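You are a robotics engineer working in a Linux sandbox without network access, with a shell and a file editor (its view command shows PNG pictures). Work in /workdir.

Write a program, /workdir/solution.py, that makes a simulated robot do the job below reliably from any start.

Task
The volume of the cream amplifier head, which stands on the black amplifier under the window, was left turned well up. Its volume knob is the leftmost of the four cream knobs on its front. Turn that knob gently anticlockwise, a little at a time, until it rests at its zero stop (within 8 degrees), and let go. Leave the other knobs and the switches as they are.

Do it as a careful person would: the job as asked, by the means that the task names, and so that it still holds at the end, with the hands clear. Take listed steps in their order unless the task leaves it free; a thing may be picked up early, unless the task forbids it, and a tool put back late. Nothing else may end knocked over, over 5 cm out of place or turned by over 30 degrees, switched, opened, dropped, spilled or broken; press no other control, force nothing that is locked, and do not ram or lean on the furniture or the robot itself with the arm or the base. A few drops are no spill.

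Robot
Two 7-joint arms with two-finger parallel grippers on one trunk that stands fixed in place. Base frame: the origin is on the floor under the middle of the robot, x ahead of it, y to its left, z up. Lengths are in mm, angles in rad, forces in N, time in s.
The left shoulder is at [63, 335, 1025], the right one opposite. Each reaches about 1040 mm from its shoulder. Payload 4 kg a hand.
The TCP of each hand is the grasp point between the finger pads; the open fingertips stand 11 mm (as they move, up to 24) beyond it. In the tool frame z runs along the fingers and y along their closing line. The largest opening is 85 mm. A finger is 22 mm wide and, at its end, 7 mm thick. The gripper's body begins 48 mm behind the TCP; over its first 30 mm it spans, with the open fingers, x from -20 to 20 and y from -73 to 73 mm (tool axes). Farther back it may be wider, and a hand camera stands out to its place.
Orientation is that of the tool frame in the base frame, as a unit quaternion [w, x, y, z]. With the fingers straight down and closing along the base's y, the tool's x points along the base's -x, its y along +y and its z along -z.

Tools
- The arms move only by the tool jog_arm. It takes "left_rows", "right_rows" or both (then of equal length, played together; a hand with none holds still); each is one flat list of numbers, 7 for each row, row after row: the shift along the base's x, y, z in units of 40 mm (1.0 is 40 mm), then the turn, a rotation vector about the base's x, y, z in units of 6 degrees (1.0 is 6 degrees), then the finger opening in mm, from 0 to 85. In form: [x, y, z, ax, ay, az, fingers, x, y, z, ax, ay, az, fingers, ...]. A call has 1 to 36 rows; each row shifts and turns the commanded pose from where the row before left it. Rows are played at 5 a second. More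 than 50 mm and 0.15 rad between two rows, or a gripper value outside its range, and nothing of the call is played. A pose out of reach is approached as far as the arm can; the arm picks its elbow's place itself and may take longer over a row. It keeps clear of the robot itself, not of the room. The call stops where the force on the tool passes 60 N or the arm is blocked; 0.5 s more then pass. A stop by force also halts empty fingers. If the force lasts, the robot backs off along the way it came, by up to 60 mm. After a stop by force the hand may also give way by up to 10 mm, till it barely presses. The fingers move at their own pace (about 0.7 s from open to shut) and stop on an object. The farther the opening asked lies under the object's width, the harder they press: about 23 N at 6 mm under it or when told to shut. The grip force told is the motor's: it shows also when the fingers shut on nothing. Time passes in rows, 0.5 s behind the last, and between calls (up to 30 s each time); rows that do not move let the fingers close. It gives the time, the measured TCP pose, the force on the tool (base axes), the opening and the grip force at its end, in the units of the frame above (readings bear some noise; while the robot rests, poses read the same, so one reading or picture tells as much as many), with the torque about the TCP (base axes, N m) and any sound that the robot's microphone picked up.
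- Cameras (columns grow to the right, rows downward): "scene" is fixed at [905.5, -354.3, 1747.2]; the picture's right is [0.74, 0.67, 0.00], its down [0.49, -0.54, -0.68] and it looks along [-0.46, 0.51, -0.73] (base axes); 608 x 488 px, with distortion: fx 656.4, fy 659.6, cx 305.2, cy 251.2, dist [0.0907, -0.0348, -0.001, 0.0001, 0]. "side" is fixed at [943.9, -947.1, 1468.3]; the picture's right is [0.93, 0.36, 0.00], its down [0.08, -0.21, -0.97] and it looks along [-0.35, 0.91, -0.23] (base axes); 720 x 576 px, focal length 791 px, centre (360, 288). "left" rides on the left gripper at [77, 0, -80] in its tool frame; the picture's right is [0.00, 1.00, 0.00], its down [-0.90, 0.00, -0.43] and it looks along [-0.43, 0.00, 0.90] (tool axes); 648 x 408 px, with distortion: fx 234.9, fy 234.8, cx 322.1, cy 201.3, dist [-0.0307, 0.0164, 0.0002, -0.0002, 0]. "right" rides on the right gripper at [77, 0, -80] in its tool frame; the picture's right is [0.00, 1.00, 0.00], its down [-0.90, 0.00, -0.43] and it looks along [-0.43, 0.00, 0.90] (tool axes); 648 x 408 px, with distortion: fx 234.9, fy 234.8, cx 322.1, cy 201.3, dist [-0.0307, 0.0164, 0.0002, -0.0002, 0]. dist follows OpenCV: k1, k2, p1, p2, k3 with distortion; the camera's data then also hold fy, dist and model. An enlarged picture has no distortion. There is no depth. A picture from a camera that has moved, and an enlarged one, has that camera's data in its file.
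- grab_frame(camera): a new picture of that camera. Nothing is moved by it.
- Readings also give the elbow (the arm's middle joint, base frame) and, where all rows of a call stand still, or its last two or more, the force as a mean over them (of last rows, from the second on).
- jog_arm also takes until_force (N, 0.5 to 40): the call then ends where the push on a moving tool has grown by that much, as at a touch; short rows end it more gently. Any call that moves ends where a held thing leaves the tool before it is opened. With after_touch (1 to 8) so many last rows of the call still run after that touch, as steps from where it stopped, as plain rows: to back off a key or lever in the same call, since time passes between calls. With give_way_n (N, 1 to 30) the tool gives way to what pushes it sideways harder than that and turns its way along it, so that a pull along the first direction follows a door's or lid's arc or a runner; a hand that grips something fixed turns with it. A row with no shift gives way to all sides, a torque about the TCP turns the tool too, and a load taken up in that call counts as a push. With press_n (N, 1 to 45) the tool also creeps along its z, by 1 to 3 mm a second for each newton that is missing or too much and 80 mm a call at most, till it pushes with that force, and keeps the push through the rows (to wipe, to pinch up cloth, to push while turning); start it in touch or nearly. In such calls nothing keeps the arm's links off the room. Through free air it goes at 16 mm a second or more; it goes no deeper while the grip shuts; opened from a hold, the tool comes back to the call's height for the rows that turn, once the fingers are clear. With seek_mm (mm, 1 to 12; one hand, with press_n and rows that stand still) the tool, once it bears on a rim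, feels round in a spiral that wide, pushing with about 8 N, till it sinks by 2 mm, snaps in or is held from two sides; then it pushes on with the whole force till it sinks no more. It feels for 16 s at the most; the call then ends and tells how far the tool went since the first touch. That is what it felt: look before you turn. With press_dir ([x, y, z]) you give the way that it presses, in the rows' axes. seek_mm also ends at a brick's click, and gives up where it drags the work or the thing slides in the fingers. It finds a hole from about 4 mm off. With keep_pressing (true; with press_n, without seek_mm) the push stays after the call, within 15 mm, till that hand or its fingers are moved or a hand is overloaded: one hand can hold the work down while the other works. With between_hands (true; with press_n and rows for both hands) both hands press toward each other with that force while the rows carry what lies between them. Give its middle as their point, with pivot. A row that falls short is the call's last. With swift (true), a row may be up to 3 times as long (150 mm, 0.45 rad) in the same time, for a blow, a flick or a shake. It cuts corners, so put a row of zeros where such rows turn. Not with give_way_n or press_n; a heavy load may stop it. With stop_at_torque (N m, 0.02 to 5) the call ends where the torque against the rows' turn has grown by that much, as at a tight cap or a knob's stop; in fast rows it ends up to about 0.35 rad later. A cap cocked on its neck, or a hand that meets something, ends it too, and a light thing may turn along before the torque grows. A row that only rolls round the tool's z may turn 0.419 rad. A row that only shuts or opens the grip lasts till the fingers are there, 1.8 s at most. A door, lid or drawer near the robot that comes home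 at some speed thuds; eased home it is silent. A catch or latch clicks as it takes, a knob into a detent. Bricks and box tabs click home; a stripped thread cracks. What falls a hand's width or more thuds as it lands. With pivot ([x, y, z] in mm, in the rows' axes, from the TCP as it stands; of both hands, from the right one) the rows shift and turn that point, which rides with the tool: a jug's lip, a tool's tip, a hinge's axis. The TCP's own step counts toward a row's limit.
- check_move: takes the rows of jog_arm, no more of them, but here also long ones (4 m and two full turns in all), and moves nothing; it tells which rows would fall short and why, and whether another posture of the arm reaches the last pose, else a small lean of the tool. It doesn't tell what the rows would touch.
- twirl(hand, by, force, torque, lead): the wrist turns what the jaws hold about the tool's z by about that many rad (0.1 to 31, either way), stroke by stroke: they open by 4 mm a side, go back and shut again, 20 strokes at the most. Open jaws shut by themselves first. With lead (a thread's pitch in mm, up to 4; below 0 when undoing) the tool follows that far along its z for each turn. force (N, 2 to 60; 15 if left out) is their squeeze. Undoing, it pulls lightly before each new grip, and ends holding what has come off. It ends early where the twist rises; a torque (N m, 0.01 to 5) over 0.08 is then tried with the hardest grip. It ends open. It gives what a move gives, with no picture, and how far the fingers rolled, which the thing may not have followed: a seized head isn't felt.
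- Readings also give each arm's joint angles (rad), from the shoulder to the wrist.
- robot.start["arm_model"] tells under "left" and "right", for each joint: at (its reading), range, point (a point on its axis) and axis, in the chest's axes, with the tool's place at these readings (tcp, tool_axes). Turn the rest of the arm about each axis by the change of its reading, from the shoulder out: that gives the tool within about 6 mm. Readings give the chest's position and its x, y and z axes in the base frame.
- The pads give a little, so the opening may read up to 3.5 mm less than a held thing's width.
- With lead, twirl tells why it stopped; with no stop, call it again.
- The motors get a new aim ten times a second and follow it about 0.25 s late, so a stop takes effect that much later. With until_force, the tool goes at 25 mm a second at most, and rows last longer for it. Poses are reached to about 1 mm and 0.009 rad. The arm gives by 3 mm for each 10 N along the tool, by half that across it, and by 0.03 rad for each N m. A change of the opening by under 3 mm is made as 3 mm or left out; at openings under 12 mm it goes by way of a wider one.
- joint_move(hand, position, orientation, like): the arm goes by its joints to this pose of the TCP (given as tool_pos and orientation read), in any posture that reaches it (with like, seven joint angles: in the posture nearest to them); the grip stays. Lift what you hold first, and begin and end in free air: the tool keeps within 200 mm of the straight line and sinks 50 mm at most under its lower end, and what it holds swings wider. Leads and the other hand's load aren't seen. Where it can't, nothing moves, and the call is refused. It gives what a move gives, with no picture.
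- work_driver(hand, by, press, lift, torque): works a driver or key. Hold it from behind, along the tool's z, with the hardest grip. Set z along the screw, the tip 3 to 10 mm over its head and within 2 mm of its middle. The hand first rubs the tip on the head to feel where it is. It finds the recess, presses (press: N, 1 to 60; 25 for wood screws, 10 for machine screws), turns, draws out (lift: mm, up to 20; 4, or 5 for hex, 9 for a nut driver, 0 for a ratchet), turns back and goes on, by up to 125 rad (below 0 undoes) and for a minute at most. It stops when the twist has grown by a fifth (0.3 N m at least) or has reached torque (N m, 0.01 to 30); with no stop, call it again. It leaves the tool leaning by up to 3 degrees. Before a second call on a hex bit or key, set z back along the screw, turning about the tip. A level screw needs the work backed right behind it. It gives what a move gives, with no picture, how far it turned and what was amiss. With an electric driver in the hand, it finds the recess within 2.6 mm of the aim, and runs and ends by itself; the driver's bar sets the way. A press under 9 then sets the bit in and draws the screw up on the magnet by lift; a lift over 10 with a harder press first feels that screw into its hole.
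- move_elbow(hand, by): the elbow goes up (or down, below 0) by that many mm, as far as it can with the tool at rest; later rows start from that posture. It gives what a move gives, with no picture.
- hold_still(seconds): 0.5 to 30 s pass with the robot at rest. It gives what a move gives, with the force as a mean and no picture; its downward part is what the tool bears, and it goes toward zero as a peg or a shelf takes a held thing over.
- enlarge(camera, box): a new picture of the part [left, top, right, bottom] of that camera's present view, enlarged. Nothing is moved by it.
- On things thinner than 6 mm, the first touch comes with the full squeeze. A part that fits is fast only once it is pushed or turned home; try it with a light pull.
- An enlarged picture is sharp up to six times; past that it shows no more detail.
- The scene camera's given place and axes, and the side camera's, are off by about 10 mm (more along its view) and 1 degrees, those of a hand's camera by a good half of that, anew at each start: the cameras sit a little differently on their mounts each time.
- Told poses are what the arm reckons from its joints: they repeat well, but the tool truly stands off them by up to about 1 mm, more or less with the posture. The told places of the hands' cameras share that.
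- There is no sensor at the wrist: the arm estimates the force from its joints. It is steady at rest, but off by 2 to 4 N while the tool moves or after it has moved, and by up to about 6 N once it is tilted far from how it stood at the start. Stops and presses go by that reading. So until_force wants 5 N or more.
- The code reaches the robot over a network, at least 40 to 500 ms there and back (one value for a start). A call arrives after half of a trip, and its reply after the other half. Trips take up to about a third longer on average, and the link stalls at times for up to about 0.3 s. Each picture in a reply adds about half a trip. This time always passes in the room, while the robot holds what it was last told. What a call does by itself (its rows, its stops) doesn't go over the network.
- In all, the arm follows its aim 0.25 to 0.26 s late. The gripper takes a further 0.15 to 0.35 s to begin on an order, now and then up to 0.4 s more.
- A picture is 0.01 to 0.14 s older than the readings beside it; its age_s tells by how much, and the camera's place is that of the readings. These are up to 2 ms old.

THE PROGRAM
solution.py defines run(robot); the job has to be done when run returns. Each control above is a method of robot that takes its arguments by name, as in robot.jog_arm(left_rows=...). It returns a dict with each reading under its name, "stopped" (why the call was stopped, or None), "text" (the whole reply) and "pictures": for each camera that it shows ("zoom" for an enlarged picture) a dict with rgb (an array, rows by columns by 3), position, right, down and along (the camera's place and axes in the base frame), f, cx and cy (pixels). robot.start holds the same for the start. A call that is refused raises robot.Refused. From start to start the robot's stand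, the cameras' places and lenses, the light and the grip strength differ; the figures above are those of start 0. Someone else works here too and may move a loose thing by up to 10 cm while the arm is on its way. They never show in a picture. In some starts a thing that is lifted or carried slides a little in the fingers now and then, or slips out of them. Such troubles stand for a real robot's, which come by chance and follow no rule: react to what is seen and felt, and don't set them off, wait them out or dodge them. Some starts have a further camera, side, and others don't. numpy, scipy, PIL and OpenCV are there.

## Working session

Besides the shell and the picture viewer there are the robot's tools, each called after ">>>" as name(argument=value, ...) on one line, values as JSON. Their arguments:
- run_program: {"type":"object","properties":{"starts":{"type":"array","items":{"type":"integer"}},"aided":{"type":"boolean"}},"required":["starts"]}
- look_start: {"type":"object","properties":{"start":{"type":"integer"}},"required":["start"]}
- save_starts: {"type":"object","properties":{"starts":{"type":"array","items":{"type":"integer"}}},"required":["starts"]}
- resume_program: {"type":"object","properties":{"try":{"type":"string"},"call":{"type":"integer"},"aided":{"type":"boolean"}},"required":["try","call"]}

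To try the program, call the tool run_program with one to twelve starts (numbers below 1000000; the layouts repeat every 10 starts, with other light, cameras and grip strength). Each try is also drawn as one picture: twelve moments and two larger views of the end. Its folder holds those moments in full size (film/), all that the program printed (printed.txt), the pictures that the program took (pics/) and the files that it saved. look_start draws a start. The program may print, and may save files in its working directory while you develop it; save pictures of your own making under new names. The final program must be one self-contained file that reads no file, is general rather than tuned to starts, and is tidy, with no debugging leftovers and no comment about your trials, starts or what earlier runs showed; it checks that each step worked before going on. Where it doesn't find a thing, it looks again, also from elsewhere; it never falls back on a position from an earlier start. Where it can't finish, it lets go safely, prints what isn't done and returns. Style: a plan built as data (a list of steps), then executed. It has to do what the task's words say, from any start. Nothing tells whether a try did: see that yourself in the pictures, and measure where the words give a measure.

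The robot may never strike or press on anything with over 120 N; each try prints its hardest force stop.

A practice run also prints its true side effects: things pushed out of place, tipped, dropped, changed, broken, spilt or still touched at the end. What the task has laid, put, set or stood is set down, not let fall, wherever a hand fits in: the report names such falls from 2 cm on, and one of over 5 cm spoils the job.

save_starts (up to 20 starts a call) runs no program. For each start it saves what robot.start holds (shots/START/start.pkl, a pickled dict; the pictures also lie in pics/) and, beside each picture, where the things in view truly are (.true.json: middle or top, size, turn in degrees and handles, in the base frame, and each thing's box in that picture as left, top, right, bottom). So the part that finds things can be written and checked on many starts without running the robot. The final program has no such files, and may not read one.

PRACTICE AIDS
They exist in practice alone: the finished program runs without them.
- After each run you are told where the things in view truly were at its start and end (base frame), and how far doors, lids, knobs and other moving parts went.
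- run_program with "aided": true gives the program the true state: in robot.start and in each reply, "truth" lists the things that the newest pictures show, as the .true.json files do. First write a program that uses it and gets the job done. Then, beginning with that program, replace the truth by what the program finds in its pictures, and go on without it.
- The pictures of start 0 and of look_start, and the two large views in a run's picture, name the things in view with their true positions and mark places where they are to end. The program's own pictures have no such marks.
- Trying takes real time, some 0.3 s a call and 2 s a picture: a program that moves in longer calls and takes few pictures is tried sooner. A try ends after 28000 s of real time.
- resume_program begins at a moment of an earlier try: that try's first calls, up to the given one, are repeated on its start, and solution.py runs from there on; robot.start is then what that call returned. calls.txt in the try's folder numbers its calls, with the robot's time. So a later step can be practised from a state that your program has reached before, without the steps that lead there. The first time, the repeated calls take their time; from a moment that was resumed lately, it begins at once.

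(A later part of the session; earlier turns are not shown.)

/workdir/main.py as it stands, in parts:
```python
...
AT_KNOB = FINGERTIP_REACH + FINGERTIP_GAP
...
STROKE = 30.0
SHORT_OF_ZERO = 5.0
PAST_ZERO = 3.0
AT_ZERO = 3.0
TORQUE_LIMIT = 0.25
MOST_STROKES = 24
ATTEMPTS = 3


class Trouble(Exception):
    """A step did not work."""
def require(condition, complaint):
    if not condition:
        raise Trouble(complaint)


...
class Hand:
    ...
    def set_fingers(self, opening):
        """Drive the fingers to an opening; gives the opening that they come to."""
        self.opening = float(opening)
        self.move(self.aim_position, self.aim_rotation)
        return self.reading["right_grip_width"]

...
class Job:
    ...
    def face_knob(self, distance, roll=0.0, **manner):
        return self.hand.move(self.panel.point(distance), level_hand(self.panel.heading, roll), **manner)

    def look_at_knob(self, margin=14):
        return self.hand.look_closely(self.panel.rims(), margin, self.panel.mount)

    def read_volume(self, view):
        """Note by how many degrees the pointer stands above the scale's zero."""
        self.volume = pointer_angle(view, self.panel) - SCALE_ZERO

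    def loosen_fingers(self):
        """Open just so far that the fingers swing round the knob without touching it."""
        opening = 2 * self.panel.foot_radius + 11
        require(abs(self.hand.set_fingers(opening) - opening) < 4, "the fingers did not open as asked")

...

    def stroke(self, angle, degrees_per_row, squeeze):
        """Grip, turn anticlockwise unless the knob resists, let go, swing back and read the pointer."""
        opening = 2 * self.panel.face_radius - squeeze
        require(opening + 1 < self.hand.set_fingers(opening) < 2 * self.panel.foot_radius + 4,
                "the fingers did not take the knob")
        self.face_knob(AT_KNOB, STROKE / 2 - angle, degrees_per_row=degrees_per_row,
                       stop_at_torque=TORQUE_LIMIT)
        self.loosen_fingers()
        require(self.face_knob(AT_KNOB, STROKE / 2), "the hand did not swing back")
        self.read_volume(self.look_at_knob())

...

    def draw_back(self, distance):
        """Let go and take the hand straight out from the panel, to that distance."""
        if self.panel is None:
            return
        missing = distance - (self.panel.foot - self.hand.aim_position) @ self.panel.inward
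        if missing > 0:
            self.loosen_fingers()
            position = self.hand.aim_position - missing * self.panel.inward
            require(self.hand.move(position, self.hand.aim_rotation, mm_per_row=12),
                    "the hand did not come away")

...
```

>>> run_program(starts=[2345,322], aided=true)

```text
start 2345: the program ran to its end; ended at 136 s after 86 calls; force stops 0; side effects: none; picture: runs/010_start2345/film.png
truly, at the start (base frame, mm): cream amp head volume knob middle [783.0, -27.0, 1109.0], turned to 210.0 degrees (shut 0.0, open 270.0); tape box middle [618.0, 242.0, 1042.0], turned -45.0 degrees; tape box middle [596.0, 281.0, 1042.0], turned -45.0 degrees; tape box middle [616.0, 270.0, 1042.0], turned -45.0 degrees; tape box middle [645.0, 238.0, 1042.0], turned -45.0 degrees; boxed record set middle [527.0, 420.0, 1104.0], turned -45.0 degrees; record album middle [512.0, 434.0, 1103.0], turned -45.0 degrees; record album middle [498.0, 447.0, 1103.0], turned -45.0 degrees; record album middle [511.0, 446.0, 1103.0], turned -45.0 degrees; record album middle [494.0, 457.0, 1104.0], turned -45.0 degrees; record album middle [476.0, 466.0, 1104.0], turned -45.0 degrees; record album middle [491.0, 467.0, 1104.0], turned -45.0 degrees; record album middle [471.0, 475.0, 1105.0], turned -45.0 degrees; record album middle [463.0, 481.0, 1105.0], turned -45.0 degrees; record album middle [458.0, 490.0, 1105.0], turned -45.0 degrees; record album middle [451.0, 497.0, 1106.0], turned -45.0 degrees
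truly, at the end (base frame, mm): cream amp head volume knob middle [783.0, -27.0, 1109.0], turned to 0.0 degrees (shut 0.0, open 270.0); cream amp head treble knob middle [827.0, -71.0, 1109.0], turned to 135.0 degrees (shut 0.0, open 270.0); cream amp head bass knob middle [872.0, -115.0, 1109.0], turned to 135.0 degrees (shut 0.0, open 270.0); load box load knob middle [890.0, -62.0, 1184.0], turned to 135.0 degrees (shut 0.0, open 270.0); cream amp head reverb knob middle [916.0, -159.0, 1109.0], turned to -0.0 degrees (shut 0.0, open 270.0); load box level knob middle [921.0, -89.0, 1184.0], turned to 135.0 degrees (shut 0.0, open 270.0); seat amp volume knob middle [807.0, -65.0, 876.0], turned to -0.0 degrees (shut 0.0, open 270.0); load box middle [919.0, 0.0, 1179.0], turned -41.0 degrees; seat amp treble knob middle [847.0, -104.0, 876.0], turned to 135.0 degrees (shut 0.0, open 270.0); cream amp head standby switch middle [964.0, -200.0, 1110.0], turned to -7.0 degrees (shut -7.0, open 7.0); seat amp bass knob middle [887.0, -144.0, 876.0], turned to 135.0 degrees (shut 0.0, open 270.0); tape box middle [618.0, 242.0, 1042.0], turned -45.0 degrees; tape box middle [596.0, 281.0, 1042.0], turned -45.0 degrees; seat amp reverb knob middle [926.0, -184.0, 876.0], turned to -0.0 degrees (shut 0.0, open 270.0); tape box middle [616.0, 270.0, 1042.0], turned -45.0 degrees; cream amp head power switch middle [1012.0, -248.0, 1110.0], turned to -7.0 degrees (shut -7.0, open 7.0)
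truly, parts that move: cream amp head volume knob turns from 0 (shut) to 270 (open) degrees: 210 at the start, 0 to 210.3 on the way, 0 at the end; cream amp head treble knob turns from 0 (shut) to 270 (open) degrees: 135 at the start, 135 to 135 on the way, 135 at the end; cream amp head bass knob turns from 0 (shut) to 270 (open) degrees: 135 at the start, 135 to 135 on the way, 135 at the end; cream amp head reverb knob turns from 0 (shut) to 270 (open) degrees: -0 at the start, -0 to -0 on the way, -0 at the end; load box load knob turns from 0 (shut) to 270 (open) degrees: 135 at the start, 135 to 135 on the way, 135 at the end; load box level knob turns from 0 (shut) to 270 (open) degrees: 135 at the start, 135 to 135 on the way, 135 at the end; seat amp volume knob turns from 0 (shut) to 270 (open) degrees: -0 at the start, -0 to -0 on the way, -0 at the end; seat amp treble knob turns from 0 (shut) to 270 (open) degrees: 135 at the start, 135 to 135 on the way, 135 at the end
find the row of four cream knobs 14.4 [ 7.54 -4.55 13.47 46.11 63.92 16.68 13.34 23.35] [0. 0. 0. 0. 0. 0. 0.]
confirm the row from in front 17.2 [ 7.26  0.16  0.59 45.32 61.   14.35 11.48 20.09] [0. 0. 0. 0. 0. 0. 0.]
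measure the leftmost knob 32.5 [ 1.45  0.12 -1.62 44.19 62.38 12.78 10.32 17.58] [-4.46 -1.2  -6.72  0.89  0.06 -0.53 -0.45]
  misses [0.14 0.16 0.16 0.15 0.24 0.1  0.13 0.42]
  volume 209.4 210.0 off aim [ 1.46  0.17 -0.02]
    twist 44.2 F [ 0.45 -3.71 -2.95] Tz 0.35 22.0 17.6 181.7 
  volume 181.4 181.7 off aim [ 1.66 -0.52 -0.52]
    twist 51.8 F [-0.07 -1.7   0.19] Tz 0.50 22.4 17.9 151.4 
  volume 151.9 151.4 off aim [1.36 0.18 0.28]
    twist 61.1 F [ 0.98 -3.34  1.45] Tz 0.34 22.8 21.0 121.5 
  volume 121.3 121.4 off aim [ 1.76 -1.12 -0.32]
    twist 68.3 F [-1.42 -0.89  0.35] Tz 0.48 22.0 18.0 114.3 stopped in row 3 (right hand): the torque grew by the amount
  volume 114.1 114.3 off aim [ 0.06 -0.62 -0.82]
    twist 75.7 F [-2.11 -0.    0.56] Tz 0.47 22.8 17.6 103.5 stopped in row 4 (right hand): the torque grew by the amount
  volume 103.6 103.5 off aim [-0.04 -0.52  0.08]
    twist 83.2 F [-0.9  -0.04 -1.06] Tz 0.54 22.8 21.8 89.2 stopped in row 5 (right hand): the torque grew by the amount
  volume 88.9 89.2 off aim [-0.24 -0.62 -0.22]
    twist 90.4 F [-1.17 -0.67 -0.22] Tz 0.38 22.0 18.0 58.9 
  volume 58.7 58.9 off aim [-0.34 -0.22 -0.02]
    twist 98.9 F [ 0.13 -0.91 -0.37] Tz 0.36 22.8 20.6 29.3 
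  volume 28.7 29.3 off aim [-0.14 -0.12 -0.92]
    twist 105.6 F [-1.37 -0.37  0.27] Tz 0.41 22.4 17.9 23.0 stopped in row 3 (right hand): the torque grew by the amount
  volume 22.9 23.1 off aim [-0.24  0.08 -0.82]
    twist 112.2 F [-1.06 -0.63  0.84] Tz 0.51 22.8 17.8 13.0 stopped in row 5 (right hand): the torque grew by the amount
  volume 12.3 13.0 off aim [-0.04  0.08 -0.32]
    twist 118.1 F [-0.72 -0.11 -0.5 ] Tz 0.52 22.8 21.5 5.9 
  volume 5.4 6.0 off aim [-0.04  0.58  0.68]
    twist 126.3 F [-1.04 -0.74 -1.64] Tz 0.61 22.8 17.7 0.0 stopped in row 7 (right hand): the torque grew by the amount
  volume -0.6 0.0 off aim [ 0.16  0.38 -0.12]
  volume -0.1 0.0 off aim [-0.72 -0.4   0.38]
The volume knob rests at its stop; its pointer reads -0.1 degrees.

start 322: the program ran to its end; ended at 100 s after 71 calls; force stops 0; side effects: none; picture: runs/010_start322/film.png
truly, at the start (base frame, mm): cream amp head volume knob middle [819.0, 9.0, 1109.0], turned to 210.0 degrees (shut 0.0, open 270.0); tape box middle [654.0, 277.0, 1042.0], turned -45.0 degrees; tape box middle [631.0, 316.0, 1042.0], turned -45.0 degrees; tape box middle [651.0, 305.0, 1042.0], turned -45.0 degrees; tape box middle [680.0, 273.0, 1042.0], turned -45.0 degrees; boxed record set middle [562.0, 455.0, 1104.0], turned -45.0 degrees; record album middle [547.0, 469.0, 1103.0], turned -45.0 degrees; record album middle [533.0, 482.0, 1103.0], turned -45.0 degrees; record album middle [546.0, 481.0, 1103.0], turned -45.0 degrees; record album middle [530.0, 492.0, 1104.0], turned -45.0 degrees; record album middle [511.0, 502.0, 1104.0], turned -45.0 degrees; record album middle [506.0, 510.0, 1105.0], turned -45.0 degrees; record album middle [526.0, 503.0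, 1104.0], turned -45.0 degrees; record album middle [498.0, 516.0, 1105.0], turned -45.0 degrees; record album middle [494.0, 525.0, 1105.0], turned -45.0 degrees; record album middle [487.0, 532.0, 1106.0], turned -45.0 degrees
truly, at the end (base frame, mm): cream amp head volume knob middle [819.0, 9.0, 1109.0], turned to 0.1 degrees (shut 0.0, open 270.0); cream amp head treble knob middle [863.0, -35.0, 1109.0], turned to 135.0 degrees (shut 0.0, open 270.0); cream amp head bass knob middle [907.0, -80.0, 1109.0], turned to 135.0 degrees (shut 0.0, open 270.0); load box load knob middle [925.0, -26.0, 1184.0], turned to 135.0 degrees (shut 0.0, open 270.0); cream amp head reverb knob middle [951.0, -124.0, 1109.0], turned to -0.0 degrees (shut 0.0, open 270.0); load box level knob middle [957.0, -54.0, 1184.0], turned to 135.0 degrees (shut 0.0, open 270.0); seat amp volume knob middle [843.0, -29.0, 876.0], turned to -0.0 degrees (shut 0.0, open 270.0); load box middle [955.0, 35.0, 1179.0], turned -41.0 degrees; seat amp treble knob middle [882.0, -69.0, 876.0], turned to 135.0 degrees (shut 0.0, open 270.0); cream amp head standby switch middle [999.0, -164.0, 1110.0], turned to -7.0 degrees (shut -7.0, open 7.0); seat amp bass knob middle [922.0, -109.0, 876.0], turned to 135.0 degrees (shut 0.0, open 270.0); seat amp reverb knob middle [962.0, -149.0, 876.0], turned to -0.0 degrees (shut 0.0, open 270.0); cream amp head power switch middle [1048.0, -213.0, 1110.0], turned to -7.0 degrees (shut -7.0, open 7.0); tape box middle [680.0, 273.0, 1042.0], turned -45.0 degrees; tape box middle [654.0, 277.0, 1042.0], turned -45.0 degrees; tape box middle [631.0, 316.0, 1042.0], turned -45.0 degrees
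truly, parts that move: cream amp head volume knob turns from 0 (shut) to 270 (open) degrees: 210 at the start, 0.1 to 210.5 on the way, 0.1 at the end; cream amp head treble knob turns from 0 (shut) to 270 (open) degrees: 135 at the start, 135 to 135 on the way, 135 at the end; cream amp head bass knob turns from 0 (shut) to 270 (open) degrees: 135 at the start, 135 to 135 on the way, 135 at the end; cream amp head reverb knob turns from 0 (shut) to 270 (open) degrees: -0 at the start, -0 to -0 on the way, -0 at the end; load box load knob turns from 0 (shut) to 270 (open) degrees: 135 at the start, 135 to 135 on the way, 135 at the end; seat amp volume knob turns from 0 (shut) to 270 (open) degrees: -0 at the start, -0 to -0 on the way, -0 at the end; seat amp treble knob turns from 0 (shut) to 270 (open) degrees: 135 at the start, 135 to 135 on the way, 135 at the end; load box level knob turns from 0 (shut) to 270 (open) degrees: 135 at the start, 135 to 135 on the way, 135 at the end
find the row of four cream knobs 14.2 [ 4.49 -6.23 18.28 44.42 63.42 18.43 14.74 25.8 ] [0. 0. 0. 0. 0. 0. 0.]
confirm the row from in front 16.9 [ 5.15 -1.9   5.52 43.43 61.25 14.71 11.77 20.6 ] [0. 0. 0. 0. 0. 0. 0.]
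measure the leftmost knob 30.5 [-0.47 -0.75 -0.35 44.17 62.4  12.89 10.39 17.63] [-8.32 -2.37 -5.47  0.87 -0.71 -0.05 -0.03]
  misses [0.17 0.21 0.18 0.15 0.23 0.1  0.11 0.24]
  volume 209.4 210.0 off aim [-0.6   0.7   0.25]
    twist 40.4 F [-0.49  3.39 -0.8 ] Tz -0.26 22.1 18.5 181.1 
  volume 180.7 180.9 off aim [-0.2   0.41 -0.35]
    twist 48.2 F [-0.16  1.   -1.54] Tz -0.30 22.4 17.9 150.3 
  volume 150.4 150.2 off aim [0.   0.21 0.05]
    twist 55.6 F [-0.25 -0.26 -2.19] Tz -0.11 22.8 18.2 120.1 
  volume 120.3 120.1 off aim [-0.1   0.71 -0.05]
    twist 62.2 F [0.55 1.44 1.57] Tz -0.22 22.1 18.4 91.0 
  volume 90.9 90.8 off aim [ 0.1   0.51 -0.45]
    twist 68.7 F [1.37 1.09 0.58] Tz -0.21 22.1 18.8 60.1 
  volume 59.9 60.0 off aim [-0.5   0.51 -0.65]
    twist 74.7 F [ 0.39 -1.34 -0.8 ] Tz -0.20 22.8 17.7 45.3 stopped in row 6 (right hand): the torque grew by the amount
  volume 45.6 45.4 off aim [-0.1   0.11 -0.25]
    twist 80.7 F [-0.14 -1.43 -0.09] Tz -0.20 22.1 18.6 15.2 
  volume 14.8 15.2 off aim [-0.1  -0.19  0.15]
    twist 86.2 F [ 0.43 -0.81 -0.93] Tz -0.19 22.8 18.9 5.4 
  volume 4.8 5.3 off aim [-0.5   0.01 -0.15]
    twist 92.6 F [ 0.69 -1.45 -1.08] Tz -0.27 22.8 18.4 0.1 stopped in row 8 (right hand): the torque grew by the amount
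  volume -0.2 0.1 off aim [-0.4   0.31  0.65]
  volume -0.3 0.1 off aim [-0.67  0.22 -0.05]
The volume knob rests at its stop; its pointer reads -0.3 degrees.
```

```bash
cd /workdir && python3 - <<'EOF'
s = open('main.py').read()

old = '''AT_ZERO = 3.0
TORQUE_LIMIT = 0.25
MOST_STROKES = 24
ATTEMPTS = 3
'''
new = '''AT_ZERO = 3.0
MOST_STROKES = 30
# The torque (N m) that ends a stroke; the next one is used if the pointer shows that it was not the stop.
TORQUE_LIMITS = [0.25, 0.35, 0.45]

ATTEMPTS = 3
'''
assert old in s
s = s.replace(old, new)

a = s.index('    def stroke(self')
b = s.index('    def draw_back(self')
s = s[:a] + '''    def stroke(self, angle, degrees_per_row, squeeze, torque):
        """Grip, turn anticlockwise, let go, swing back and read the pointer; tells whether it resisted."""
        opening = 2 * self.panel.face_radius - squeeze
        require(opening + 1 < self.hand.set_fingers(opening) < 2 * self.panel.foot_radius + 4,
                "the fingers did not take the knob")
        turned = self.face_knob(AT_KNOB, STROKE / 2 - angle, degrees_per_row=degrees_per_row,
                                stop_at_torque=torque)
        self.loosen_fingers()
        require(self.face_knob(AT_KNOB, STROKE / 2), "the hand did not swing back")
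        self.read_volume(self.look_at_knob())
        return not turned

    def turn_down(self):
        idle_strokes = firmness = 0
        for _ in range(MOST_STROKES):
            before = self.volume
            if before > 2 * SHORT_OF_ZERO:
                angle, pace = min(STROKE, before - SHORT_OF_ZERO), 4.0
            else:
                angle, pace = max(before, 0) + PAST_ZERO, 1.0
            resisted = self.stroke(angle, pace, 2 + 2 * idle_strokes, TORQUE_LIMITS[firmness])
            idle_strokes = idle_strokes + 1 if before - self.volume < 1 else 0
            self.at_stop = abs(self.volume) < (AT_ZERO if idle_strokes else AT_ZERO / 2)
            if self.at_stop:
                return
            require(idle_strokes < 3, "the knob does not follow the fingers")
            if resisted and self.volume > AT_ZERO:
                firmness = min(firmness + 1, len(TORQUE_LIMITS) - 1)
        raise Trouble("the knob does not come to a stop")

''' + s[b:]
open('main.py', 'w').write(s)
EOF
awk 'length > 110 {print FILENAME": "FNR": "length}' main.py
cat main.py debug_tail.py > solution.py && python3 -c "import solution"
```

```text
(no output)
```

>>> run_program(starts=[2345], aided=true)

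```text
start 2345: the program ran to its end; ended at 111 s after 66 calls; force stops 0; side effects: none; picture: runs/011_start2345/film.png
truly, at the start (base frame, mm): cream amp head volume knob middle [783.0, -27.0, 1109.0], turned to 210.0 degrees (shut 0.0, open 270.0); tape box middle [618.0, 242.0, 1042.0], turned -45.0 degrees; tape box middle [596.0, 281.0, 1042.0], turned -45.0 degrees; tape box middle [616.0, 270.0, 1042.0], turned -45.0 degrees; tape box middle [645.0, 238.0, 1042.0], turned -45.0 degrees; boxed record set middle [527.0, 420.0, 1104.0], turned -45.0 degrees; record album middle [512.0, 434.0, 1103.0], turned -45.0 degrees; record album middle [498.0, 447.0, 1103.0], turned -45.0 degrees; record album middle [511.0, 446.0, 1103.0], turned -45.0 degrees; record album middle [494.0, 457.0, 1104.0], turned -45.0 degrees; record album middle [476.0, 466.0, 1104.0], turned -45.0 degrees; record album middle [491.0, 467.0, 1104.0], turned -45.0 degrees; record album middle [471.0, 475.0, 1105.0], turned -45.0 degrees; record album middle [463.0, 481.0, 1105.0], turned -45.0 degrees; record album middle [458.0, 490.0, 1105.0], turned -45.0 degrees; record album middle [451.0, 497.0, 1106.0], turned -45.0 degrees
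truly, at the end (base frame, mm): cream amp head volume knob middle [783.0, -27.0, 1109.0], turned to 0.0 degrees (shut 0.0, open 270.0); cream amp head treble knob middle [827.0, -71.0, 1109.0], turned to 135.0 degrees (shut 0.0, open 270.0); cream amp head bass knob middle [872.0, -115.0, 1109.0], turned to 135.0 degrees (shut 0.0, open 270.0); load box load knob middle [890.0, -62.0, 1184.0], turned to 135.0 degrees (shut 0.0, open 270.0); cream amp head reverb knob middle [916.0, -159.0, 1109.0], turned to -0.0 degrees (shut 0.0, open 270.0); load box level knob middle [921.0, -89.0, 1184.0], turned to 135.0 degrees (shut 0.0, open 270.0); seat amp volume knob middle [807.0, -65.0, 876.0], turned to -0.0 degrees (shut 0.0, open 270.0); load box middle [919.0, 0.0, 1179.0], turned -41.0 degrees; seat amp treble knob middle [847.0, -104.0, 876.0], turned to 135.0 degrees (shut 0.0, open 270.0); cream amp head standby switch middle [964.0, -200.0, 1110.0], turned to -7.0 degrees (shut -7.0, open 7.0); seat amp bass knob middle [887.0, -144.0, 876.0], turned to 135.0 degrees (shut 0.0, open 270.0); tape box middle [618.0, 242.0, 1042.0], turned -45.0 degrees; tape box middle [596.0, 281.0, 1042.0], turned -45.0 degrees; seat amp reverb knob middle [926.0, -184.0, 876.0], turned to -0.0 degrees (shut 0.0, open 270.0); tape box middle [616.0, 270.0, 1042.0], turned -45.0 degrees; cream amp head power switch middle [1012.0, -248.0, 1110.0], turned to -7.0 degrees (shut -7.0, open 7.0)
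truly, parts that move: cream amp head volume knob turns from 0 (shut) to 270 (open) degrees: 210 at the start, -0 to 210.1 on the way, 0 at the end; cream amp head treble knob turns from 0 (shut) to 270 (open) degrees: 135 at the start, 135 to 135 on the way, 135 at the end; cream amp head bass knob turns from 0 (shut) to 270 (open) degrees: 135 at the start, 135 to 135 on the way, 135 at the end; cream amp head reverb knob turns from 0 (shut) to 270 (open) degrees: -0 at the start, -0 to -0 on the way, -0 at the end; load box load knob turns from 0 (shut) to 270 (open) degrees: 135 at the start, 135 to 135 on the way, 135 at the end; load box level knob turns from 0 (shut) to 270 (open) degrees: 135 at the start, 135 to 135 on the way, 135 at the end; seat amp volume knob turns from 0 (shut) to 270 (open) degrees: -0 at the start, -0 to -0 on the way, -0 at the end; seat amp treble knob turns from 0 (shut) to 270 (open) degrees: 135 at the start, 135 to 135 on the way, 135 at the end
find the row of four cream knobs 14.4 [ 7.3  -4.49 13.33 46.39 64.09 16.68 13.34 23.35] [0. 0. 0. 0. 0. 0. 0.]
confirm the row from in front 17.1 [ 7.03  0.1   0.98 45.51 61.14 14.46 11.57 20.24] [0. 0. 0. 0. 0. 0. 0.]
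measure the leftmost knob 32.5 [ 1.42  0.13 -1.79 44.04 62.41 12.79 10.39 17.57] [-4.59 -1.12 -7.34  0.91  0.04 -0.54 -0.43]
  misses [0.12 0.17 0.21 0.17 0.24 0.12 0.14 0.42]
  volume 209.2 210.0 off aim [ 0.33 -0.16 -0.33]
    twist 43.7 F [-1.16 -1.05  0.13] Tz 0.52 22.0 17.9 180.8 
  volume 180.6 180.9 off aim [ 0.77 -0.89 -0.73]
    twist 51.3 F [-1.57 -1.46 -0.01] Tz 0.34 22.4 18.1 150.4 
  volume 150.5 150.4 off aim [ 0.47 -0.89 -1.03]
    twist 60.0 F [-1.05  0.05  1.78] Tz 0.62 22.8 17.8 120.4 
  volume 120.2 120.5 off aim [ 0.27 -0.39 -0.43]
    twist 68.5 F [ 0.55 -0.13 -0.71] Tz 0.55 22.0 18.1 91.4 
  volume 91.0 91.5 off aim [ 0.17 -0.09 -0.13]
    twist 76.1 F [-0.25 -1.38 -0.3 ] Tz 0.50 22.4 17.6 61.0 
  volume 60.5 61.0 off aim [ 0.57 -0.89 -0.73]
    twist 84.5 F [-0.72 -1.53  0.69] Tz 0.39 22.8 17.4 31.4 
  volume 30.4 31.4 off aim [ 0.57 -0.49 -0.43]
    twist 92.4 F [-0.52 -1.03 -0.37] Tz 0.49 21.7 18.1 8.2 
  volume 7.4 8.3 off aim [ 0.27 -0.59 -0.53]
    twist 101.4 F [-0.39  1.38  0.23] Tz 0.56 22.8 17.4 -0.0 
  volume -0.7 0.0 off aim [-0.13  0.21 -0.33]
  volume -0.3 0.0 off aim [ 0.1   0.22 -0.53]
The volume knob rests at its stop; its pointer reads -0.3 degrees.
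```

```bash
cd /workdir && (cat main.py debug_tail.py; echo "TORQUE_LIMITS[:2] = [0.03, 0.08]") > solution.py && python3 -c "import solution"
```

```text
(no output)
```

>>> run_program(starts=[2,544], aided=true)

```text
start 2: the program ran to its end; ended at 105 s after 71 calls; force stops 0; side effects: none; picture: runs/012_start2/film.png
truly, at the start (base frame, mm): cream amp head volume knob middle [819.0, 9.0, 1109.0], turned to 210.0 degrees (shut 0.0, open 270.0); tape box middle [654.0, 277.0, 1042.0], turned -45.0 degrees; tape box middle [631.0, 316.0, 1042.0], turned -45.0 degrees; tape box middle [651.0, 305.0, 1042.0], turned -45.0 degrees; tape box middle [680.0, 273.0, 1042.0], turned -45.0 degrees; boxed record set middle [562.0, 455.0, 1104.0], turned -45.0 degrees; record album middle [547.0, 469.0, 1103.0], turned -45.0 degrees; record album middle [533.0, 482.0, 1103.0], turned -45.0 degrees; record album middle [546.0, 481.0, 1103.0], turned -45.0 degrees; record album middle [530.0, 492.0, 1104.0], turned -45.0 degrees; record album middle [511.0, 502.0, 1104.0], turned -45.0 degrees; record album middle [506.0, 510.0, 1105.0], turned -45.0 degrees; record album middle [526.0, 503.0, 1104.0], turned -45.0 degrees; record album middle [498.0, 516.0, 1105.0], turned -45.0 degrees
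truly, at the end (base frame, mm): cream amp head volume knob middle [819.0, 9.0, 1109.0], turned to 0.0 degrees (shut 0.0, open 270.0); cream amp head treble knob middle [863.0, -35.0, 1109.0], turned to 135.0 degrees (shut 0.0, open 270.0); cream amp head bass knob middle [907.0, -80.0, 1109.0], turned to 135.0 degrees (shut 0.0, open 270.0); load box load knob middle [925.0, -26.0, 1184.0], turned to 135.0 degrees (shut 0.0, open 270.0); cream amp head reverb knob middle [951.0, -124.0, 1109.0], turned to -0.0 degrees (shut 0.0, open 270.0); load box level knob middle [957.0, -54.0, 1184.0], turned to 135.0 degrees (shut 0.0, open 270.0); seat amp volume knob middle [843.0, -29.0, 876.0], turned to -0.0 degrees (shut 0.0, open 270.0); load box middle [955.0, 35.0, 1179.0], turned -41.0 degrees; seat amp treble knob middle [882.0, -69.0, 876.0], turned to 135.0 degrees (shut 0.0, open 270.0); cream amp head standby switch middle [999.0, -164.0, 1110.0], turned to -7.0 degrees (shut -7.0, open 7.0); seat amp bass knob middle [922.0, -109.0, 876.0], turned to 135.0 degrees (shut 0.0, open 270.0); seat amp reverb knob middle [962.0, -149.0, 876.0], turned to -0.0 degrees (shut 0.0, open 270.0); cream amp head power switch middle [1048.0, -213.0, 1110.0], turned to -7.0 degrees (shut -7.0, open 7.0); tape box middle [680.0, 273.0, 1042.0], turned -45.0 degrees; tape box middle [654.0, 277.0, 1042.0], turned -45.0 degrees; seat amp standby switch middle [1005.0, -185.0, 877.0], turned to -7.0 degrees (shut -7.0, open 7.0)
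truly, parts that move: cream amp head volume knob turns from 0 (shut) to 270 (open) degrees: 210 at the start, -0 to 210.3 on the way, 0 at the end; cream amp head treble knob turns from 0 (shut) to 270 (open) degrees: 135 at the start, 135 to 135 on the way, 135 at the end; cream amp head bass knob turns from 0 (shut) to 270 (open) degrees: 135 at the start, 135 to 135 on the way, 135 at the end; cream amp head reverb knob turns from 0 (shut) to 270 (open) degrees: -0 at the start, -0 to -0 on the way, -0 at the end; load box load knob turns from 0 (shut) to 270 (open) degrees: 135 at the start, 135 to 135 on the way, 135 at the end; seat amp volume knob turns from 0 (shut) to 270 (open) degrees: -0 at the start, -0 to -0 on the way, -0 at the end; seat amp treble knob turns from 0 (shut) to 270 (open) degrees: 135 at the start, 135 to 135 on the way, 135 at the end; load box level knob turns from 0 (shut) to 270 (open) degrees: 135 at the start, 135 to 135 on the way, 135 at the end
find the row of four cream knobs 13.6 [-3.71  3.62 -0.1  44.45 61.24 13.8  11.04 19.33] [0. 0. 0. 0. 0. 0. 0.]
confirm the row from in front 16.1 [-3.72  0.88  8.53 44.38 62.73 13.99 11.19 19.59] [0. 0. 0. 0. 0. 0. 0.]
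measure the leftmost knob 29.7 [-1.19 -0.46 -0.58 44.68 62.32 12.65 10.14 17.51] [ 1.75 -2.56 -2.12  0.72 -0.15  0.21  0.3 ]
  misses [0.12 0.09 0.15 0.14 0.07 0.06 0.1  0.16]
  volume 209.6 210.0 off aim [-0.04  0.17  0.16]
    twist 39.1 F [-0.3  -0.9   3.03] Tz -0.17 21.8 23.1 207.6 stopped in row 3 (right hand): the torque grew by the amount
  volume 208.0 207.6 off aim [-0.13  0.06 -0.04]
    twist 45.6 F [-0.19 -0.09  2.9 ] Tz -0.18 22.6 23.0 189.9 stopped in row 7 (right hand): the torque grew by the amount
  volume 189.6 190.0 off aim [ 0.27 -0.54  0.56]
    twist 52.1 F [ 0.22 -0.83  2.68] Tz -0.08 22.9 27.4 160.2 
  volume 160.6 160.1 off aim [ 0.07  0.26 -0.54]
    twist 59.5 F [ 0.1  -1.16  2.97] Tz -0.03 22.6 23.9 130.6 
  volume 130.6 130.6 off aim [ 0.47 -0.24 -0.14]
    twist 66.3 F [ 0.03 -0.52  1.91] Tz -0.09 21.5 20.0 100.4 
  volume 99.8 100.3 off aim [0.37 0.16 0.06]
    twist 74.1 F [-0.02 -0.68  2.61] Tz -0.03 22.9 26.9 70.3 
  volume 70.0 70.3 off aim [ 0.17 -0.14  0.06]
    twist 81.5 F [ 0.12 -0.49  2.9 ] Tz -0.11 22.6 22.7 40.6 
  volume 40.0 40.6 off aim [ 0.37 -0.54 -0.64]
    twist 88.8 F [ 0.27 -0.61  2.89] Tz -0.04 21.5 19.8 9.7 
  volume 9.2 9.7 off aim [ 0.57 -0.24 -0.24]
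    twist 96.9 F [-0.03 -0.22  2.47] Tz 0.16 22.9 27.1 -0.0 
  volume 0.1 0.0 off aim [ 0.37 -0.44 -0.24]
  volume 0.2 0.0 off aim [0.43 0.35 0.16]
The volume knob rests at its stop; its pointer reads +0.2 degrees.

start 544: the program ran to its end; ended at 131 s after 76 calls; force stops 0; side effects: none; picture: runs/012_start544/film.png
truly, at the start (base frame, mm): cream amp head volume knob middle [819.0, 80.0, 1109.0], turned to 210.0 degrees (shut 0.0, open 270.0); turntable speed knob middle [525.0, 306.0, 1542.0], turned to 0.0 degrees (shut 0.0, open 60.0); tape box middle [632.0, 387.0, 1042.0], turned -45.0 degrees; tape box middle [654.0, 348.0, 1042.0], turned -45.0 degrees; tape box middle [651.0, 376.0, 1042.0], turned -45.0 degrees; tape box middle [680.0, 344.0, 1042.0], turned -45.0 degrees; boxed record set middle [562.0, 526.0, 1104.0], turned -45.0 degrees; record album middle [547.0, 540.0, 1103.0], turned -45.0 degrees; record album middle [533.0, 553.0, 1103.0], turned -45.0 degrees; record album middle [546.0, 552.0, 1103.0], turned -45.0 degrees; record album middle [530.0, 563.0, 1104.0], turned -45.0 degrees; record album middle [511.0, 572.0, 1104.0], turned -45.0 degrees; record album middle [506.0, 581.0, 1105.0], turned -45.0 degrees; record album middle [498.0, 587.0, 1105.0], turned -45.0 degrees
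truly, at the end (base frame, mm): cream amp head volume knob middle [819.0, 80.0, 1109.0], turned to 0.0 degrees (shut 0.0, open 270.0); cream amp head treble knob middle [863.0, 35.0, 1109.0], turned to 135.0 degrees (shut 0.0, open 270.0); cream amp head bass knob middle [907.0, -9.0, 1109.0], turned to 135.0 degrees (shut 0.0, open 270.0); load box load knob middle [925.0, 44.0, 1184.0], turned to 135.0 degrees (shut 0.0, open 270.0); cream amp head reverb knob middle [951.0, -53.0, 1109.0], turned to -0.0 degrees (shut 0.0, open 270.0); load box level knob middle [957.0, 17.0, 1184.0], turned to 135.0 degrees (shut 0.0, open 270.0); seat amp volume knob middle [843.0, 42.0, 876.0], turned to -0.0 degrees (shut 0.0, open 270.0); load box middle [955.0, 106.0, 1179.0], turned -41.0 degrees; seat amp treble knob middle [882.0, 2.0, 876.0], turned to 135.0 degrees (shut 0.0, open 270.0); cream amp head standby switch middle [999.0, -94.0, 1110.0], turned to -7.0 degrees (shut -7.0, open 7.0); seat amp bass knob middle [922.0, -38.0, 876.0], turned to 135.0 degrees (shut 0.0, open 270.0); seat amp reverb knob middle [962.0, -78.0, 876.0], turned to -0.0 degrees (shut 0.0, open 270.0); cream amp head power switch middle [1048.0, -142.0, 1110.0], turned to -7.0 degrees (shut -7.0, open 7.0); tape box middle [680.0, 344.0, 1042.0], turned -45.0 degrees; tape box middle [654.0, 348.0, 1042.0], turned -45.0 degrees; seat amp standby switch middle [1005.0, -114.0, 877.0], turned to -7.0 degrees (shut -7.0, open 7.0)
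truly, parts that move: cream amp head volume knob turns from 0 (shut) to 270 (open) degrees: 210 at the start, -0 to 210.5 on the way, 0 at the end; turntable speed knob turns from 0 (shut) to 60 (open) degrees: 0 at the start, 0 to 0 on the way, 0 at the end; cream amp head treble knob turns from 0 (shut) to 270 (open) degrees: 135 at the start, 135 to 135 on the way, 135 at the end; cream amp head bass knob turns from 0 (shut) to 270 (open) degrees: 135 at the start, 135 to 135 on the way, 135 at the end; cream amp head reverb knob turns from 0 (shut) to 270 (open) degrees: -0 at the start, -0 to -0 on the way, -0 at the end; cream amp head standby switch turns from -7 (shut) to 7 (open) degrees: -7 at the start, -7 to -7 on the way, -7 at the end; seat amp volume knob turns from 0 (shut) to 270 (open) degrees: -0 at the start, -0 to -0 on the way, -0 at the end; load box load knob turns from 0 (shut) to 270 (open) degrees: 135 at the start, 135 to 135 on the way, 135 at the end
find the row of four cream knobs 14.5 [ 6.55 -1.76 14.33 45.19 63.07 17.34 13.87 24.28] [0. 0. 0. 0. 0. 0. 0.]
confirm the row from in front 18.2 [ 6.6   1.83 -0.72 45.56 61.25 14.2  11.36 19.87] [0. 0. 0. 0. 0. 0. 0.]
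measure the leftmost knob 34.8 [-0.1  -0.47 -2.22 44.53 62.48 12.78 10.21 17.76] [-3.41 -0.11 -5.03  1.    0.17  0.04  0.16]
  misses [0.16 0.15 0.17 0.18 0.05 0.11 0.13 0.2 ]
  volume 209.5 210.0 off aim [-0.41 -0.23 -0.33]
    twist 45.6 F [ 2.52 -1.5  -2.82] Tz 0.07 22.1 22.6 210.0 stopped in row 2 (right hand): the torque grew by the amount
  volume 209.8 210.0 off aim [-0.36 -0.08  0.37]
    twist 52.2 F [ 2.44 -0.53  0.08] Tz 0.10 22.1 42.5 209.5 stopped in row 2 (right hand): the torque grew by the amount
  volume 209.4 209.7 off aim [-0.16  0.52 -0.13]
    twist 60.7 F [ 2.14  1.26 -2.19] Tz 0.17 22.1 42.9 180.9 
  volume 180.9 181.3 off aim [ 0.04 -0.18 -0.53]
    twist 68.8 F [2.74 0.96 0.36] Tz 0.16 22.4 25.9 150.7 
  volume 150.9 150.6 off aim [0.04 0.02 0.67]
    twist 77.9 F [ 1.81 -0.16 -0.92] Tz 0.25 22.7 25.9 120.6 
  volume 120.6 120.6 off aim [-0.26  0.62  0.27]
    twist 86.1 F [2.04 0.11 0.28] Tz 0.12 22.1 21.4 91.0 
  volume 91.6 91.1 off aim [-0.16  0.32  0.17]
    twist 94.5 F [ 2.6  -0.03 -0.28] Tz 0.19 22.4 25.5 60.7 
  volume 60.5 60.5 off aim [ 0.34 -0.18 -0.63]
    twist 103.5 F [2.4  2.25 0.15] Tz 0.12 22.7 26.2 30.7 
  volume 29.4 30.7 off aim [-0.26  0.42 -0.53]
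    twist 111.8 F [ 2.1   0.2  -0.41] Tz 0.21 22.1 21.7 6.7 
  volume 6.0 6.8 off aim [-0.36  0.62 -0.03]
    twist 120.6 F [2.83 0.94 0.87] Tz 0.57 22.7 27.0 -0.0 
  volume -0.5 0.0 off aim [-0.06  0.02 -0.53]
  volume -0.5 0.0 off aim [-0.49 -0.2   0.37]
The volume knob rests at its stop; its pointer reads -0.5 degrees.
```

```bash
cd /workdir && python3 - <<'EOF'
s = open('main.py').read()

old = '''TORQUE_LIMITS = [0.25, 0.35, 0.45]
'''
new = '''TORQUE_LIMITS = [0.25, 0.35, 0.45]
# How far the fingers are asked to close under the knob's width; the firm grip is used if they slip.
LIGHT_SQUEEZE = 2.0
FIRM_SQUEEZE = 4.0
'''
assert old in s
s = s.replace(old, new)

a = s.index('    def turn_down(self')
b = s.index('    def draw_back(self')
s = s[:a] + '''    def turn_down(self):
        idle_strokes, effort, squeeze = 0, 0, LIGHT_SQUEEZE
        for _ in range(MOST_STROKES):
            before = self.volume
            if before > 2 * SHORT_OF_ZERO:
                angle, pace = min(STROKE, before - SHORT_OF_ZERO), 4.0
            else:
                angle, pace = max(before, 0) + PAST_ZERO, 1.0
            resisted = self.stroke(angle, pace, squeeze, TORQUE_LIMITS[effort])
            followed = before - self.volume
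            idle_strokes = idle_strokes + 1 if followed < 1 else 0
            self.at_stop = abs(self.volume) < (AT_ZERO if idle_strokes else AT_ZERO / 2)
            if self.at_stop:
                return
            require(idle_strokes < 3, "the knob does not follow the fingers")
            if self.volume > AT_ZERO and resisted:
                effort = min(effort + 1, len(TORQUE_LIMITS) - 1)
            elif self.volume > AT_ZERO and followed < angle / 2:
                squeeze = FIRM_SQUEEZE
        raise Trouble("the knob does not come to a stop")

''' + s[b:]
open('main.py', 'w').write(s)
EOF
cp main.py solution.py && python3 -c "import solution" && sed -n 44,72p solution.py && grep -n "truth\|pickle\|open(\|debug\|TORQUE_LIMIT\b" solution.py
```

```text
# Distances of the TCP from the panel; at the knob the fingertips stay FINGERTIP_GAP off it.
FINGERTIP_GAP = 6.0
AT_KNOB = FINGERTIP_REACH + FINGERTIP_GAP
POISED = 65.0
MEASURING = 90.0
CLEAR = 160.0

# Turning: ordinary strokes end short of zero; the last one creeps a little past it, onto the stop.
STROKE = 30.0
SHORT_OF_ZERO = 5.0
PAST_ZERO = 3.0
AT_ZERO = 3.0
MOST_STROKES = 30
# The torque (N m) that ends a stroke; the next one is used if the pointer shows that it was not the stop.
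TORQUE_LIMITS = [0.25, 0.35, 0.45]
# How far the fingers are asked to close under the knob's width; the firm grip is used if they slip.
LIGHT_SQUEEZE = 2.0
FIRM_SQUEEZE = 4.0

ATTEMPTS = 3


class Trouble(Exception):
    """A step did not work."""


def require(condition, complaint):
    if not condition:
        raise Trouble(complaint)
```

>>> run_program(starts=[3001,4112,5223,6334,7445,8556,9667,10778,21889,32990,443101,954218])

```text
start 3001: the program ran to its end; ended at 117 s after 66 calls; force stops 0; side effects: none; picture: runs/013_start3001/film.png
truly, at the start (base frame, mm): cream amp head volume knob middle [783.0, -27.0, 1109.0], turned to 210.0 degrees (shut 0.0, open 270.0); tape box middle [596.0, 281.0, 1042.0], turned -45.0 degrees; tape box middle [618.0, 242.0, 1042.0], turned -45.0 degrees; tape box middle [616.0, 270.0, 1042.0], turned -45.0 degrees; tape box middle [645.0, 238.0, 1042.0], turned -45.0 degrees; boxed record set middle [527.0, 420.0, 1104.0], turned -45.0 degrees; record album middle [512.0, 434.0, 1103.0], turned -45.0 degrees; record album middle [498.0, 447.0, 1103.0], turned -45.0 degrees; record album middle [511.0, 446.0, 1103.0], turned -45.0 degrees; record album middle [494.0, 457.0, 1104.0], turned -45.0 degrees; record album middle [476.0, 466.0, 1104.0], turned -45.0 degrees; record album middle [471.0, 475.0, 1105.0], turned -45.0 degrees; record album middle [491.0, 467.0, 1104.0], turned -45.0 degrees; record album middle [463.0, 481.0, 1105.0], turned -45.0 degrees; record album middle [458.0, 490.0, 1105.0], turned -45.0 degrees; record album middle [451.0, 497.0, 1106.0], turned -45.0 degrees
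truly, at the end (base frame, mm): cream amp head volume knob middle [783.0, -27.0, 1109.0], turned to 0.0 degrees (shut 0.0, open 270.0); cream amp head treble knob middle [827.0, -71.0, 1109.0], turned to 135.0 degrees (shut 0.0, open 270.0); cream amp head bass knob middle [872.0, -115.0, 1109.0], turned to 135.0 degrees (shut 0.0, open 270.0); load box load knob middle [890.0, -62.0, 1184.0], turned to 135.0 degrees (shut 0.0, open 270.0); cream amp head reverb knob middle [916.0, -159.0, 1109.0], turned to -0.0 degrees (shut 0.0, open 270.0); load box level knob middle [921.0, -89.0, 1184.0], turned to 135.0 degrees (shut 0.0, open 270.0); seat amp volume knob middle [807.0, -65.0, 876.0], turned to -0.0 degrees (shut 0.0, open 270.0); load box middle [919.0, 0.0, 1179.0], turned -41.0 degrees; seat amp treble knob middle [847.0, -104.0, 876.0], turned to 135.0 degrees (shut 0.0, open 270.0); cream amp head standby switch middle [964.0, -200.0, 1110.0], turned to -7.0 degrees (shut -7.0, open 7.0); seat amp bass knob middle [887.0, -144.0, 876.0], turned to 135.0 degrees (shut 0.0, open 270.0); tape box middle [596.0, 281.0, 1042.0], turned -45.0 degrees; tape box middle [618.0, 242.0, 1042.0], turned -45.0 degrees; seat amp reverb knob middle [926.0, -184.0, 876.0], turned to -0.0 degrees (shut 0.0, open 270.0); tape box middle [616.0, 270.0, 1042.0], turned -45.0 degrees; cream amp head power switch middle [1012.0, -248.0, 1110.0], turned to -7.0 degrees (shut -7.0, open 7.0)
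truly, parts that move: cream amp head volume knob turns from 0 (shut) to 270 (open) degrees: 210 at the start, 0 to 210.3 on the way, 0 at the end; cream amp head treble knob turns from 0 (shut) to 270 (open) degrees: 135 at the start, 135 to 135 on the way, 135 at the end; cream amp head bass knob turns from 0 (shut) to 270 (open) degrees: 135 at the start, 135 to 135 on the way, 135 at the end; cream amp head reverb knob turns from 0 (shut) to 270 (open) degrees: -0 at the start, -0 to -0 on the way, -0 at the end; load box load knob turns from 0 (shut) to 270 (open) degrees: 135 at the start, 135 to 135 on the way, 135 at the end; seat amp volume knob turns from 0 (shut) to 270 (open) degrees: -0 at the start, -0 to -0 on the way, -0 at the end; load box level knob turns from 0 (shut) to 270 (open) degrees: 135 at the start, 135 to 135 on the way, 135 at the end; seat amp treble knob turns from 0 (shut) to 270 (open) degrees: 135 at the start, 135 to 135 on the way, 135 at the end
The volume knob rests at its stop; its pointer reads -0.3 degrees.

start 4112: the program ran to its end; ended at 100 s after 66 calls; force stops 0; side effects: none; picture: runs/013_start4112/film.png
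truly, at the start (base frame, mm): cream amp head volume knob middle [819.0, 9.0, 1109.0], turned to 210.0 degrees (shut 0.0, open 270.0); tape box middle [631.0, 316.0, 1042.0], turned -45.0 degrees; tape box middle [654.0, 277.0, 1042.0], turned -45.0 degrees; tape box middle [651.0, 305.0, 1042.0], turned -45.0 degrees; tape box middle [680.0, 273.0, 1042.0], turned -45.0 degrees; boxed record set middle [562.0, 455.0, 1104.0], turned -45.0 degrees; record album middle [547.0, 469.0, 1103.0], turned -45.0 degrees; record album middle [533.0, 482.0, 1103.0], turned -45.0 degrees; record album middle [546.0, 481.0, 1103.0], turned -45.0 degrees; record album middle [530.0, 492.0, 1104.0], turned -45.0 degrees; record album middle [511.0, 502.0, 1104.0], turned -45.0 degrees; record album middle [506.0, 510.0, 1105.0], turned -45.0 degrees; record album middle [526.0, 503.0, 1104.0], turned -45.0 degrees; record album middle [498.0, 516.0, 1105.0], turned -45.0 degrees; record album middle [494.0, 525.0, 1105.0], turned -45.0 degrees; record album middle [487.0, 532.0, 1106.0], turned -45.0 degrees
truly, at the end (base frame, mm): cream amp head volume knob middle [819.0, 9.0, 1109.0], turned to 0.5 degrees (shut 0.0, open 270.0); cream amp head treble knob middle [863.0, -35.0, 1109.0], turned to 135.0 degrees (shut 0.0, open 270.0); cream amp head bass knob middle [907.0, -80.0, 1109.0], turned to 135.0 degrees (shut 0.0, open 270.0); load box load knob middle [925.0, -26.0, 1184.0], turned to 135.0 degrees (shut 0.0, open 270.0); cream amp head reverb knob middle [951.0, -124.0, 1109.0], turned to -0.0 degrees (shut 0.0, open 270.0); load box level knob middle [957.0, -54.0, 1184.0], turned to 135.0 degrees (shut 0.0, open 270.0); seat amp volume knob middle [843.0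, -29.0, 876.0], turned to -0.0 degrees (shut 0.0, open 270.0); load box middle [955.0, 35.0, 1179.0], turned -41.0 degrees; seat amp treble knob middle [882.0, -69.0, 876.0], turned to 135.0 degrees (shut 0.0, open 270.0); cream amp head standby switch middle [999.0, -164.0, 1110.0], turned to -7.0 degrees (shut -7.0, open 7.0); seat amp bass knob middle [922.0, -109.0, 876.0], turned to 135.0 degrees (shut 0.0, open 270.0); seat amp reverb knob middle [962.0, -149.0, 876.0], turned to -0.0 degrees (shut 0.0, open 270.0); cream amp head power switch middle [1048.0, -213.0, 1110.0], turned to -7.0 degrees (shut -7.0, open 7.0); tape box middle [680.0, 273.0, 1042.0], turned -45.0 degrees; tape box middle [631.0, 316.0, 1042.0], turned -45.0 degrees; tape box middle [654.0, 277.0, 1042.0], turned -45.0 degrees
truly, parts that move: cream amp head volume knob turns from 0 (shut) to 270 (open) degrees: 210 at the start, 0.5 to 210.7 on the way, 0.5 at the end; cream amp head treble knob turns from 0 (shut) to 270 (open) degrees: 135 at the start, 135 to 135 on the way, 135 at the end; cream amp head bass knob turns from 0 (shut) to 270 (open) degrees: 135 at the start, 135 to 135 on the way, 135 at the end; cream amp head reverb knob turns from 0 (shut) to 270 (open) degrees: -0 at the start, -0 to -0 on the way, -0 at the end; seat amp volume knob turns from 0 (shut) to 270 (open) degrees: -0 at the start, -0 to -0 on the way, -0 at the end; load box load knob turns from 0 (shut) to 270 (open) degrees: 135 at the start, 135 to 135 on the way, 135 at the end; seat amp treble knob turns from 0 (shut) to 270 (open) degrees: 135 at the start, 135 to 135 on the way, 135 at the end; load box level knob turns from 0 (shut) to 270 (open) degrees: 135 at the start, 135 to 135 on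 the way, 135 at the end
The volume knob rests at its stop; its pointer reads +0.4 degrees.

start 5223: the program ran to its end; ended at 97 s after 66 calls; force stops 0; side effects: none; picture: runs/013_start5223/film.png
truly, at the start (base frame, mm): cream amp head volume knob middle [783.0, 44.0, 1109.0], turned to 210.0 degrees (shut 0.0, open 270.0); tape box middle [618.0, 313.0, 1042.0], turned -45.0 degrees; tape box middle [596.0, 351.0, 1042.0], turned -45.0 degrees; tape box middle [616.0, 340.0, 1042.0], turned -45.0 degrees; tape box middle [645.0, 309.0, 1042.0], turned -45.0 degrees; boxed record set middle [527.0, 490.0, 1104.0], turned -45.0 degrees; record album middle [512.0, 504.0, 1103.0], turned -45.0 degrees; record album middle [498.0, 517.0, 1103.0], turned -45.0 degrees; record album middle [511.0, 517.0, 1103.0], turned -45.0 degrees; record album middle [494.0, 528.0, 1104.0], turned -45.0 degrees; record album middle [476.0, 537.0, 1104.0], turned -45.0 degrees
truly, at the end (base frame, mm): cream amp head volume knob middle [783.0, 44.0, 1109.0], turned to 0.0 degrees (shut 0.0, open 270.0); cream amp head treble knob middle [827.0, 0.0, 1109.0], turned to 135.0 degrees (shut 0.0, open 270.0); cream amp head bass knob middle [872.0, -44.0, 1109.0], turned to 135.0 degrees (shut 0.0, open 270.0); load box load knob middle [890.0, 9.0, 1184.0], turned to 135.0 degrees (shut 0.0, open 270.0); cream amp head reverb knob middle [916.0, -88.0, 1109.0], turned to -0.0 degrees (shut 0.0, open 270.0); load box level knob middle [921.0, -18.0, 1184.0], turned to 135.0 degrees (shut 0.0, open 270.0); seat amp volume knob middle [807.0, 6.0, 876.0], turned to -0.0 degrees (shut 0.0, open 270.0); load box middle [919.0, 71.0, 1179.0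], turned -41.0 degrees; seat amp treble knob middle [847.0, -34.0, 876.0], turned to 135.0 degrees (shut 0.0, open 270.0); cream amp head standby switch middle [964.0, -129.0, 1110.0], turned to -7.0 degrees (shut -7.0, open 7.0); seat amp bass knob middle [887.0, -73.0, 876.0], turned to 135.0 degrees (shut 0.0, open 270.0); seat amp reverb knob middle [926.0, -113.0, 876.0], turned to -0.0 degrees (shut 0.0, open 270.0); tape box middle [618.0, 313.0, 1042.0], turned -45.0 degrees; tape box middle [596.0, 351.0, 1042.0], turned -45.0 degrees; tape box middle [645.0, 309.0, 1042.0], turned -45.0 degrees; tape box middle [616.0, 340.0, 1042.0], turned -45.0 degrees
truly, parts that move: cream amp head volume knob turns from 0 (shut) to 270 (open) degrees: 210 at the start, 0 to 210.4 on the way, 0 at the end; cream amp head treble knob turns from 0 (shut) to 270 (open) degrees: 135 at the start, 135 to 135 on the way, 135 at the end; cream amp head bass knob turns from 0 (shut) to 270 (open) degrees: 135 at the start, 135 to 135 on the way, 135 at the end; cream amp head reverb knob turns from 0 (shut) to 270 (open) degrees: -0 at the start, -0 to -0 on the way, -0 at the end; load box load knob turns from 0 (shut) to 270 (open) degrees: 135 at the start, 135 to 135 on the way, 135 at the end; load box level knob turns from 0 (shut) to 270 (open) degrees: 135 at the start, 135 to 135 on the way, 135 at the end; cream amp head standby switch turns from -7 (shut) to 7 (open) degrees: -7 at the start, -7 to -7 on the way, -7 at the end; seat amp volume knob turns from 0 (shut) to 270 (open) degrees: -0 at the start, -0 to -0 on the way, -0 at the end
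The volume knob rests at its stop; its pointer reads -0.1 degrees.

start 6334: the program ran to its end; ended at 124 s after 66 calls; force stops 0; side effects: none; picture: runs/013_start6334/film.png
truly, at the start (base frame, mm): cream amp head volume knob middle [819.0, 80.0, 1109.0], turned to 210.0 degrees (shut 0.0, open 270.0); tape box middle [654.0, 348.0, 1042.0], turned -45.0 degrees; tape box middle [632.0, 387.0, 1042.0], turned -45.0 degrees; tape box middle [651.0, 376.0, 1042.0], turned -45.0 degrees; tape box middle [680.0, 344.0, 1042.0], turned -45.0 degrees
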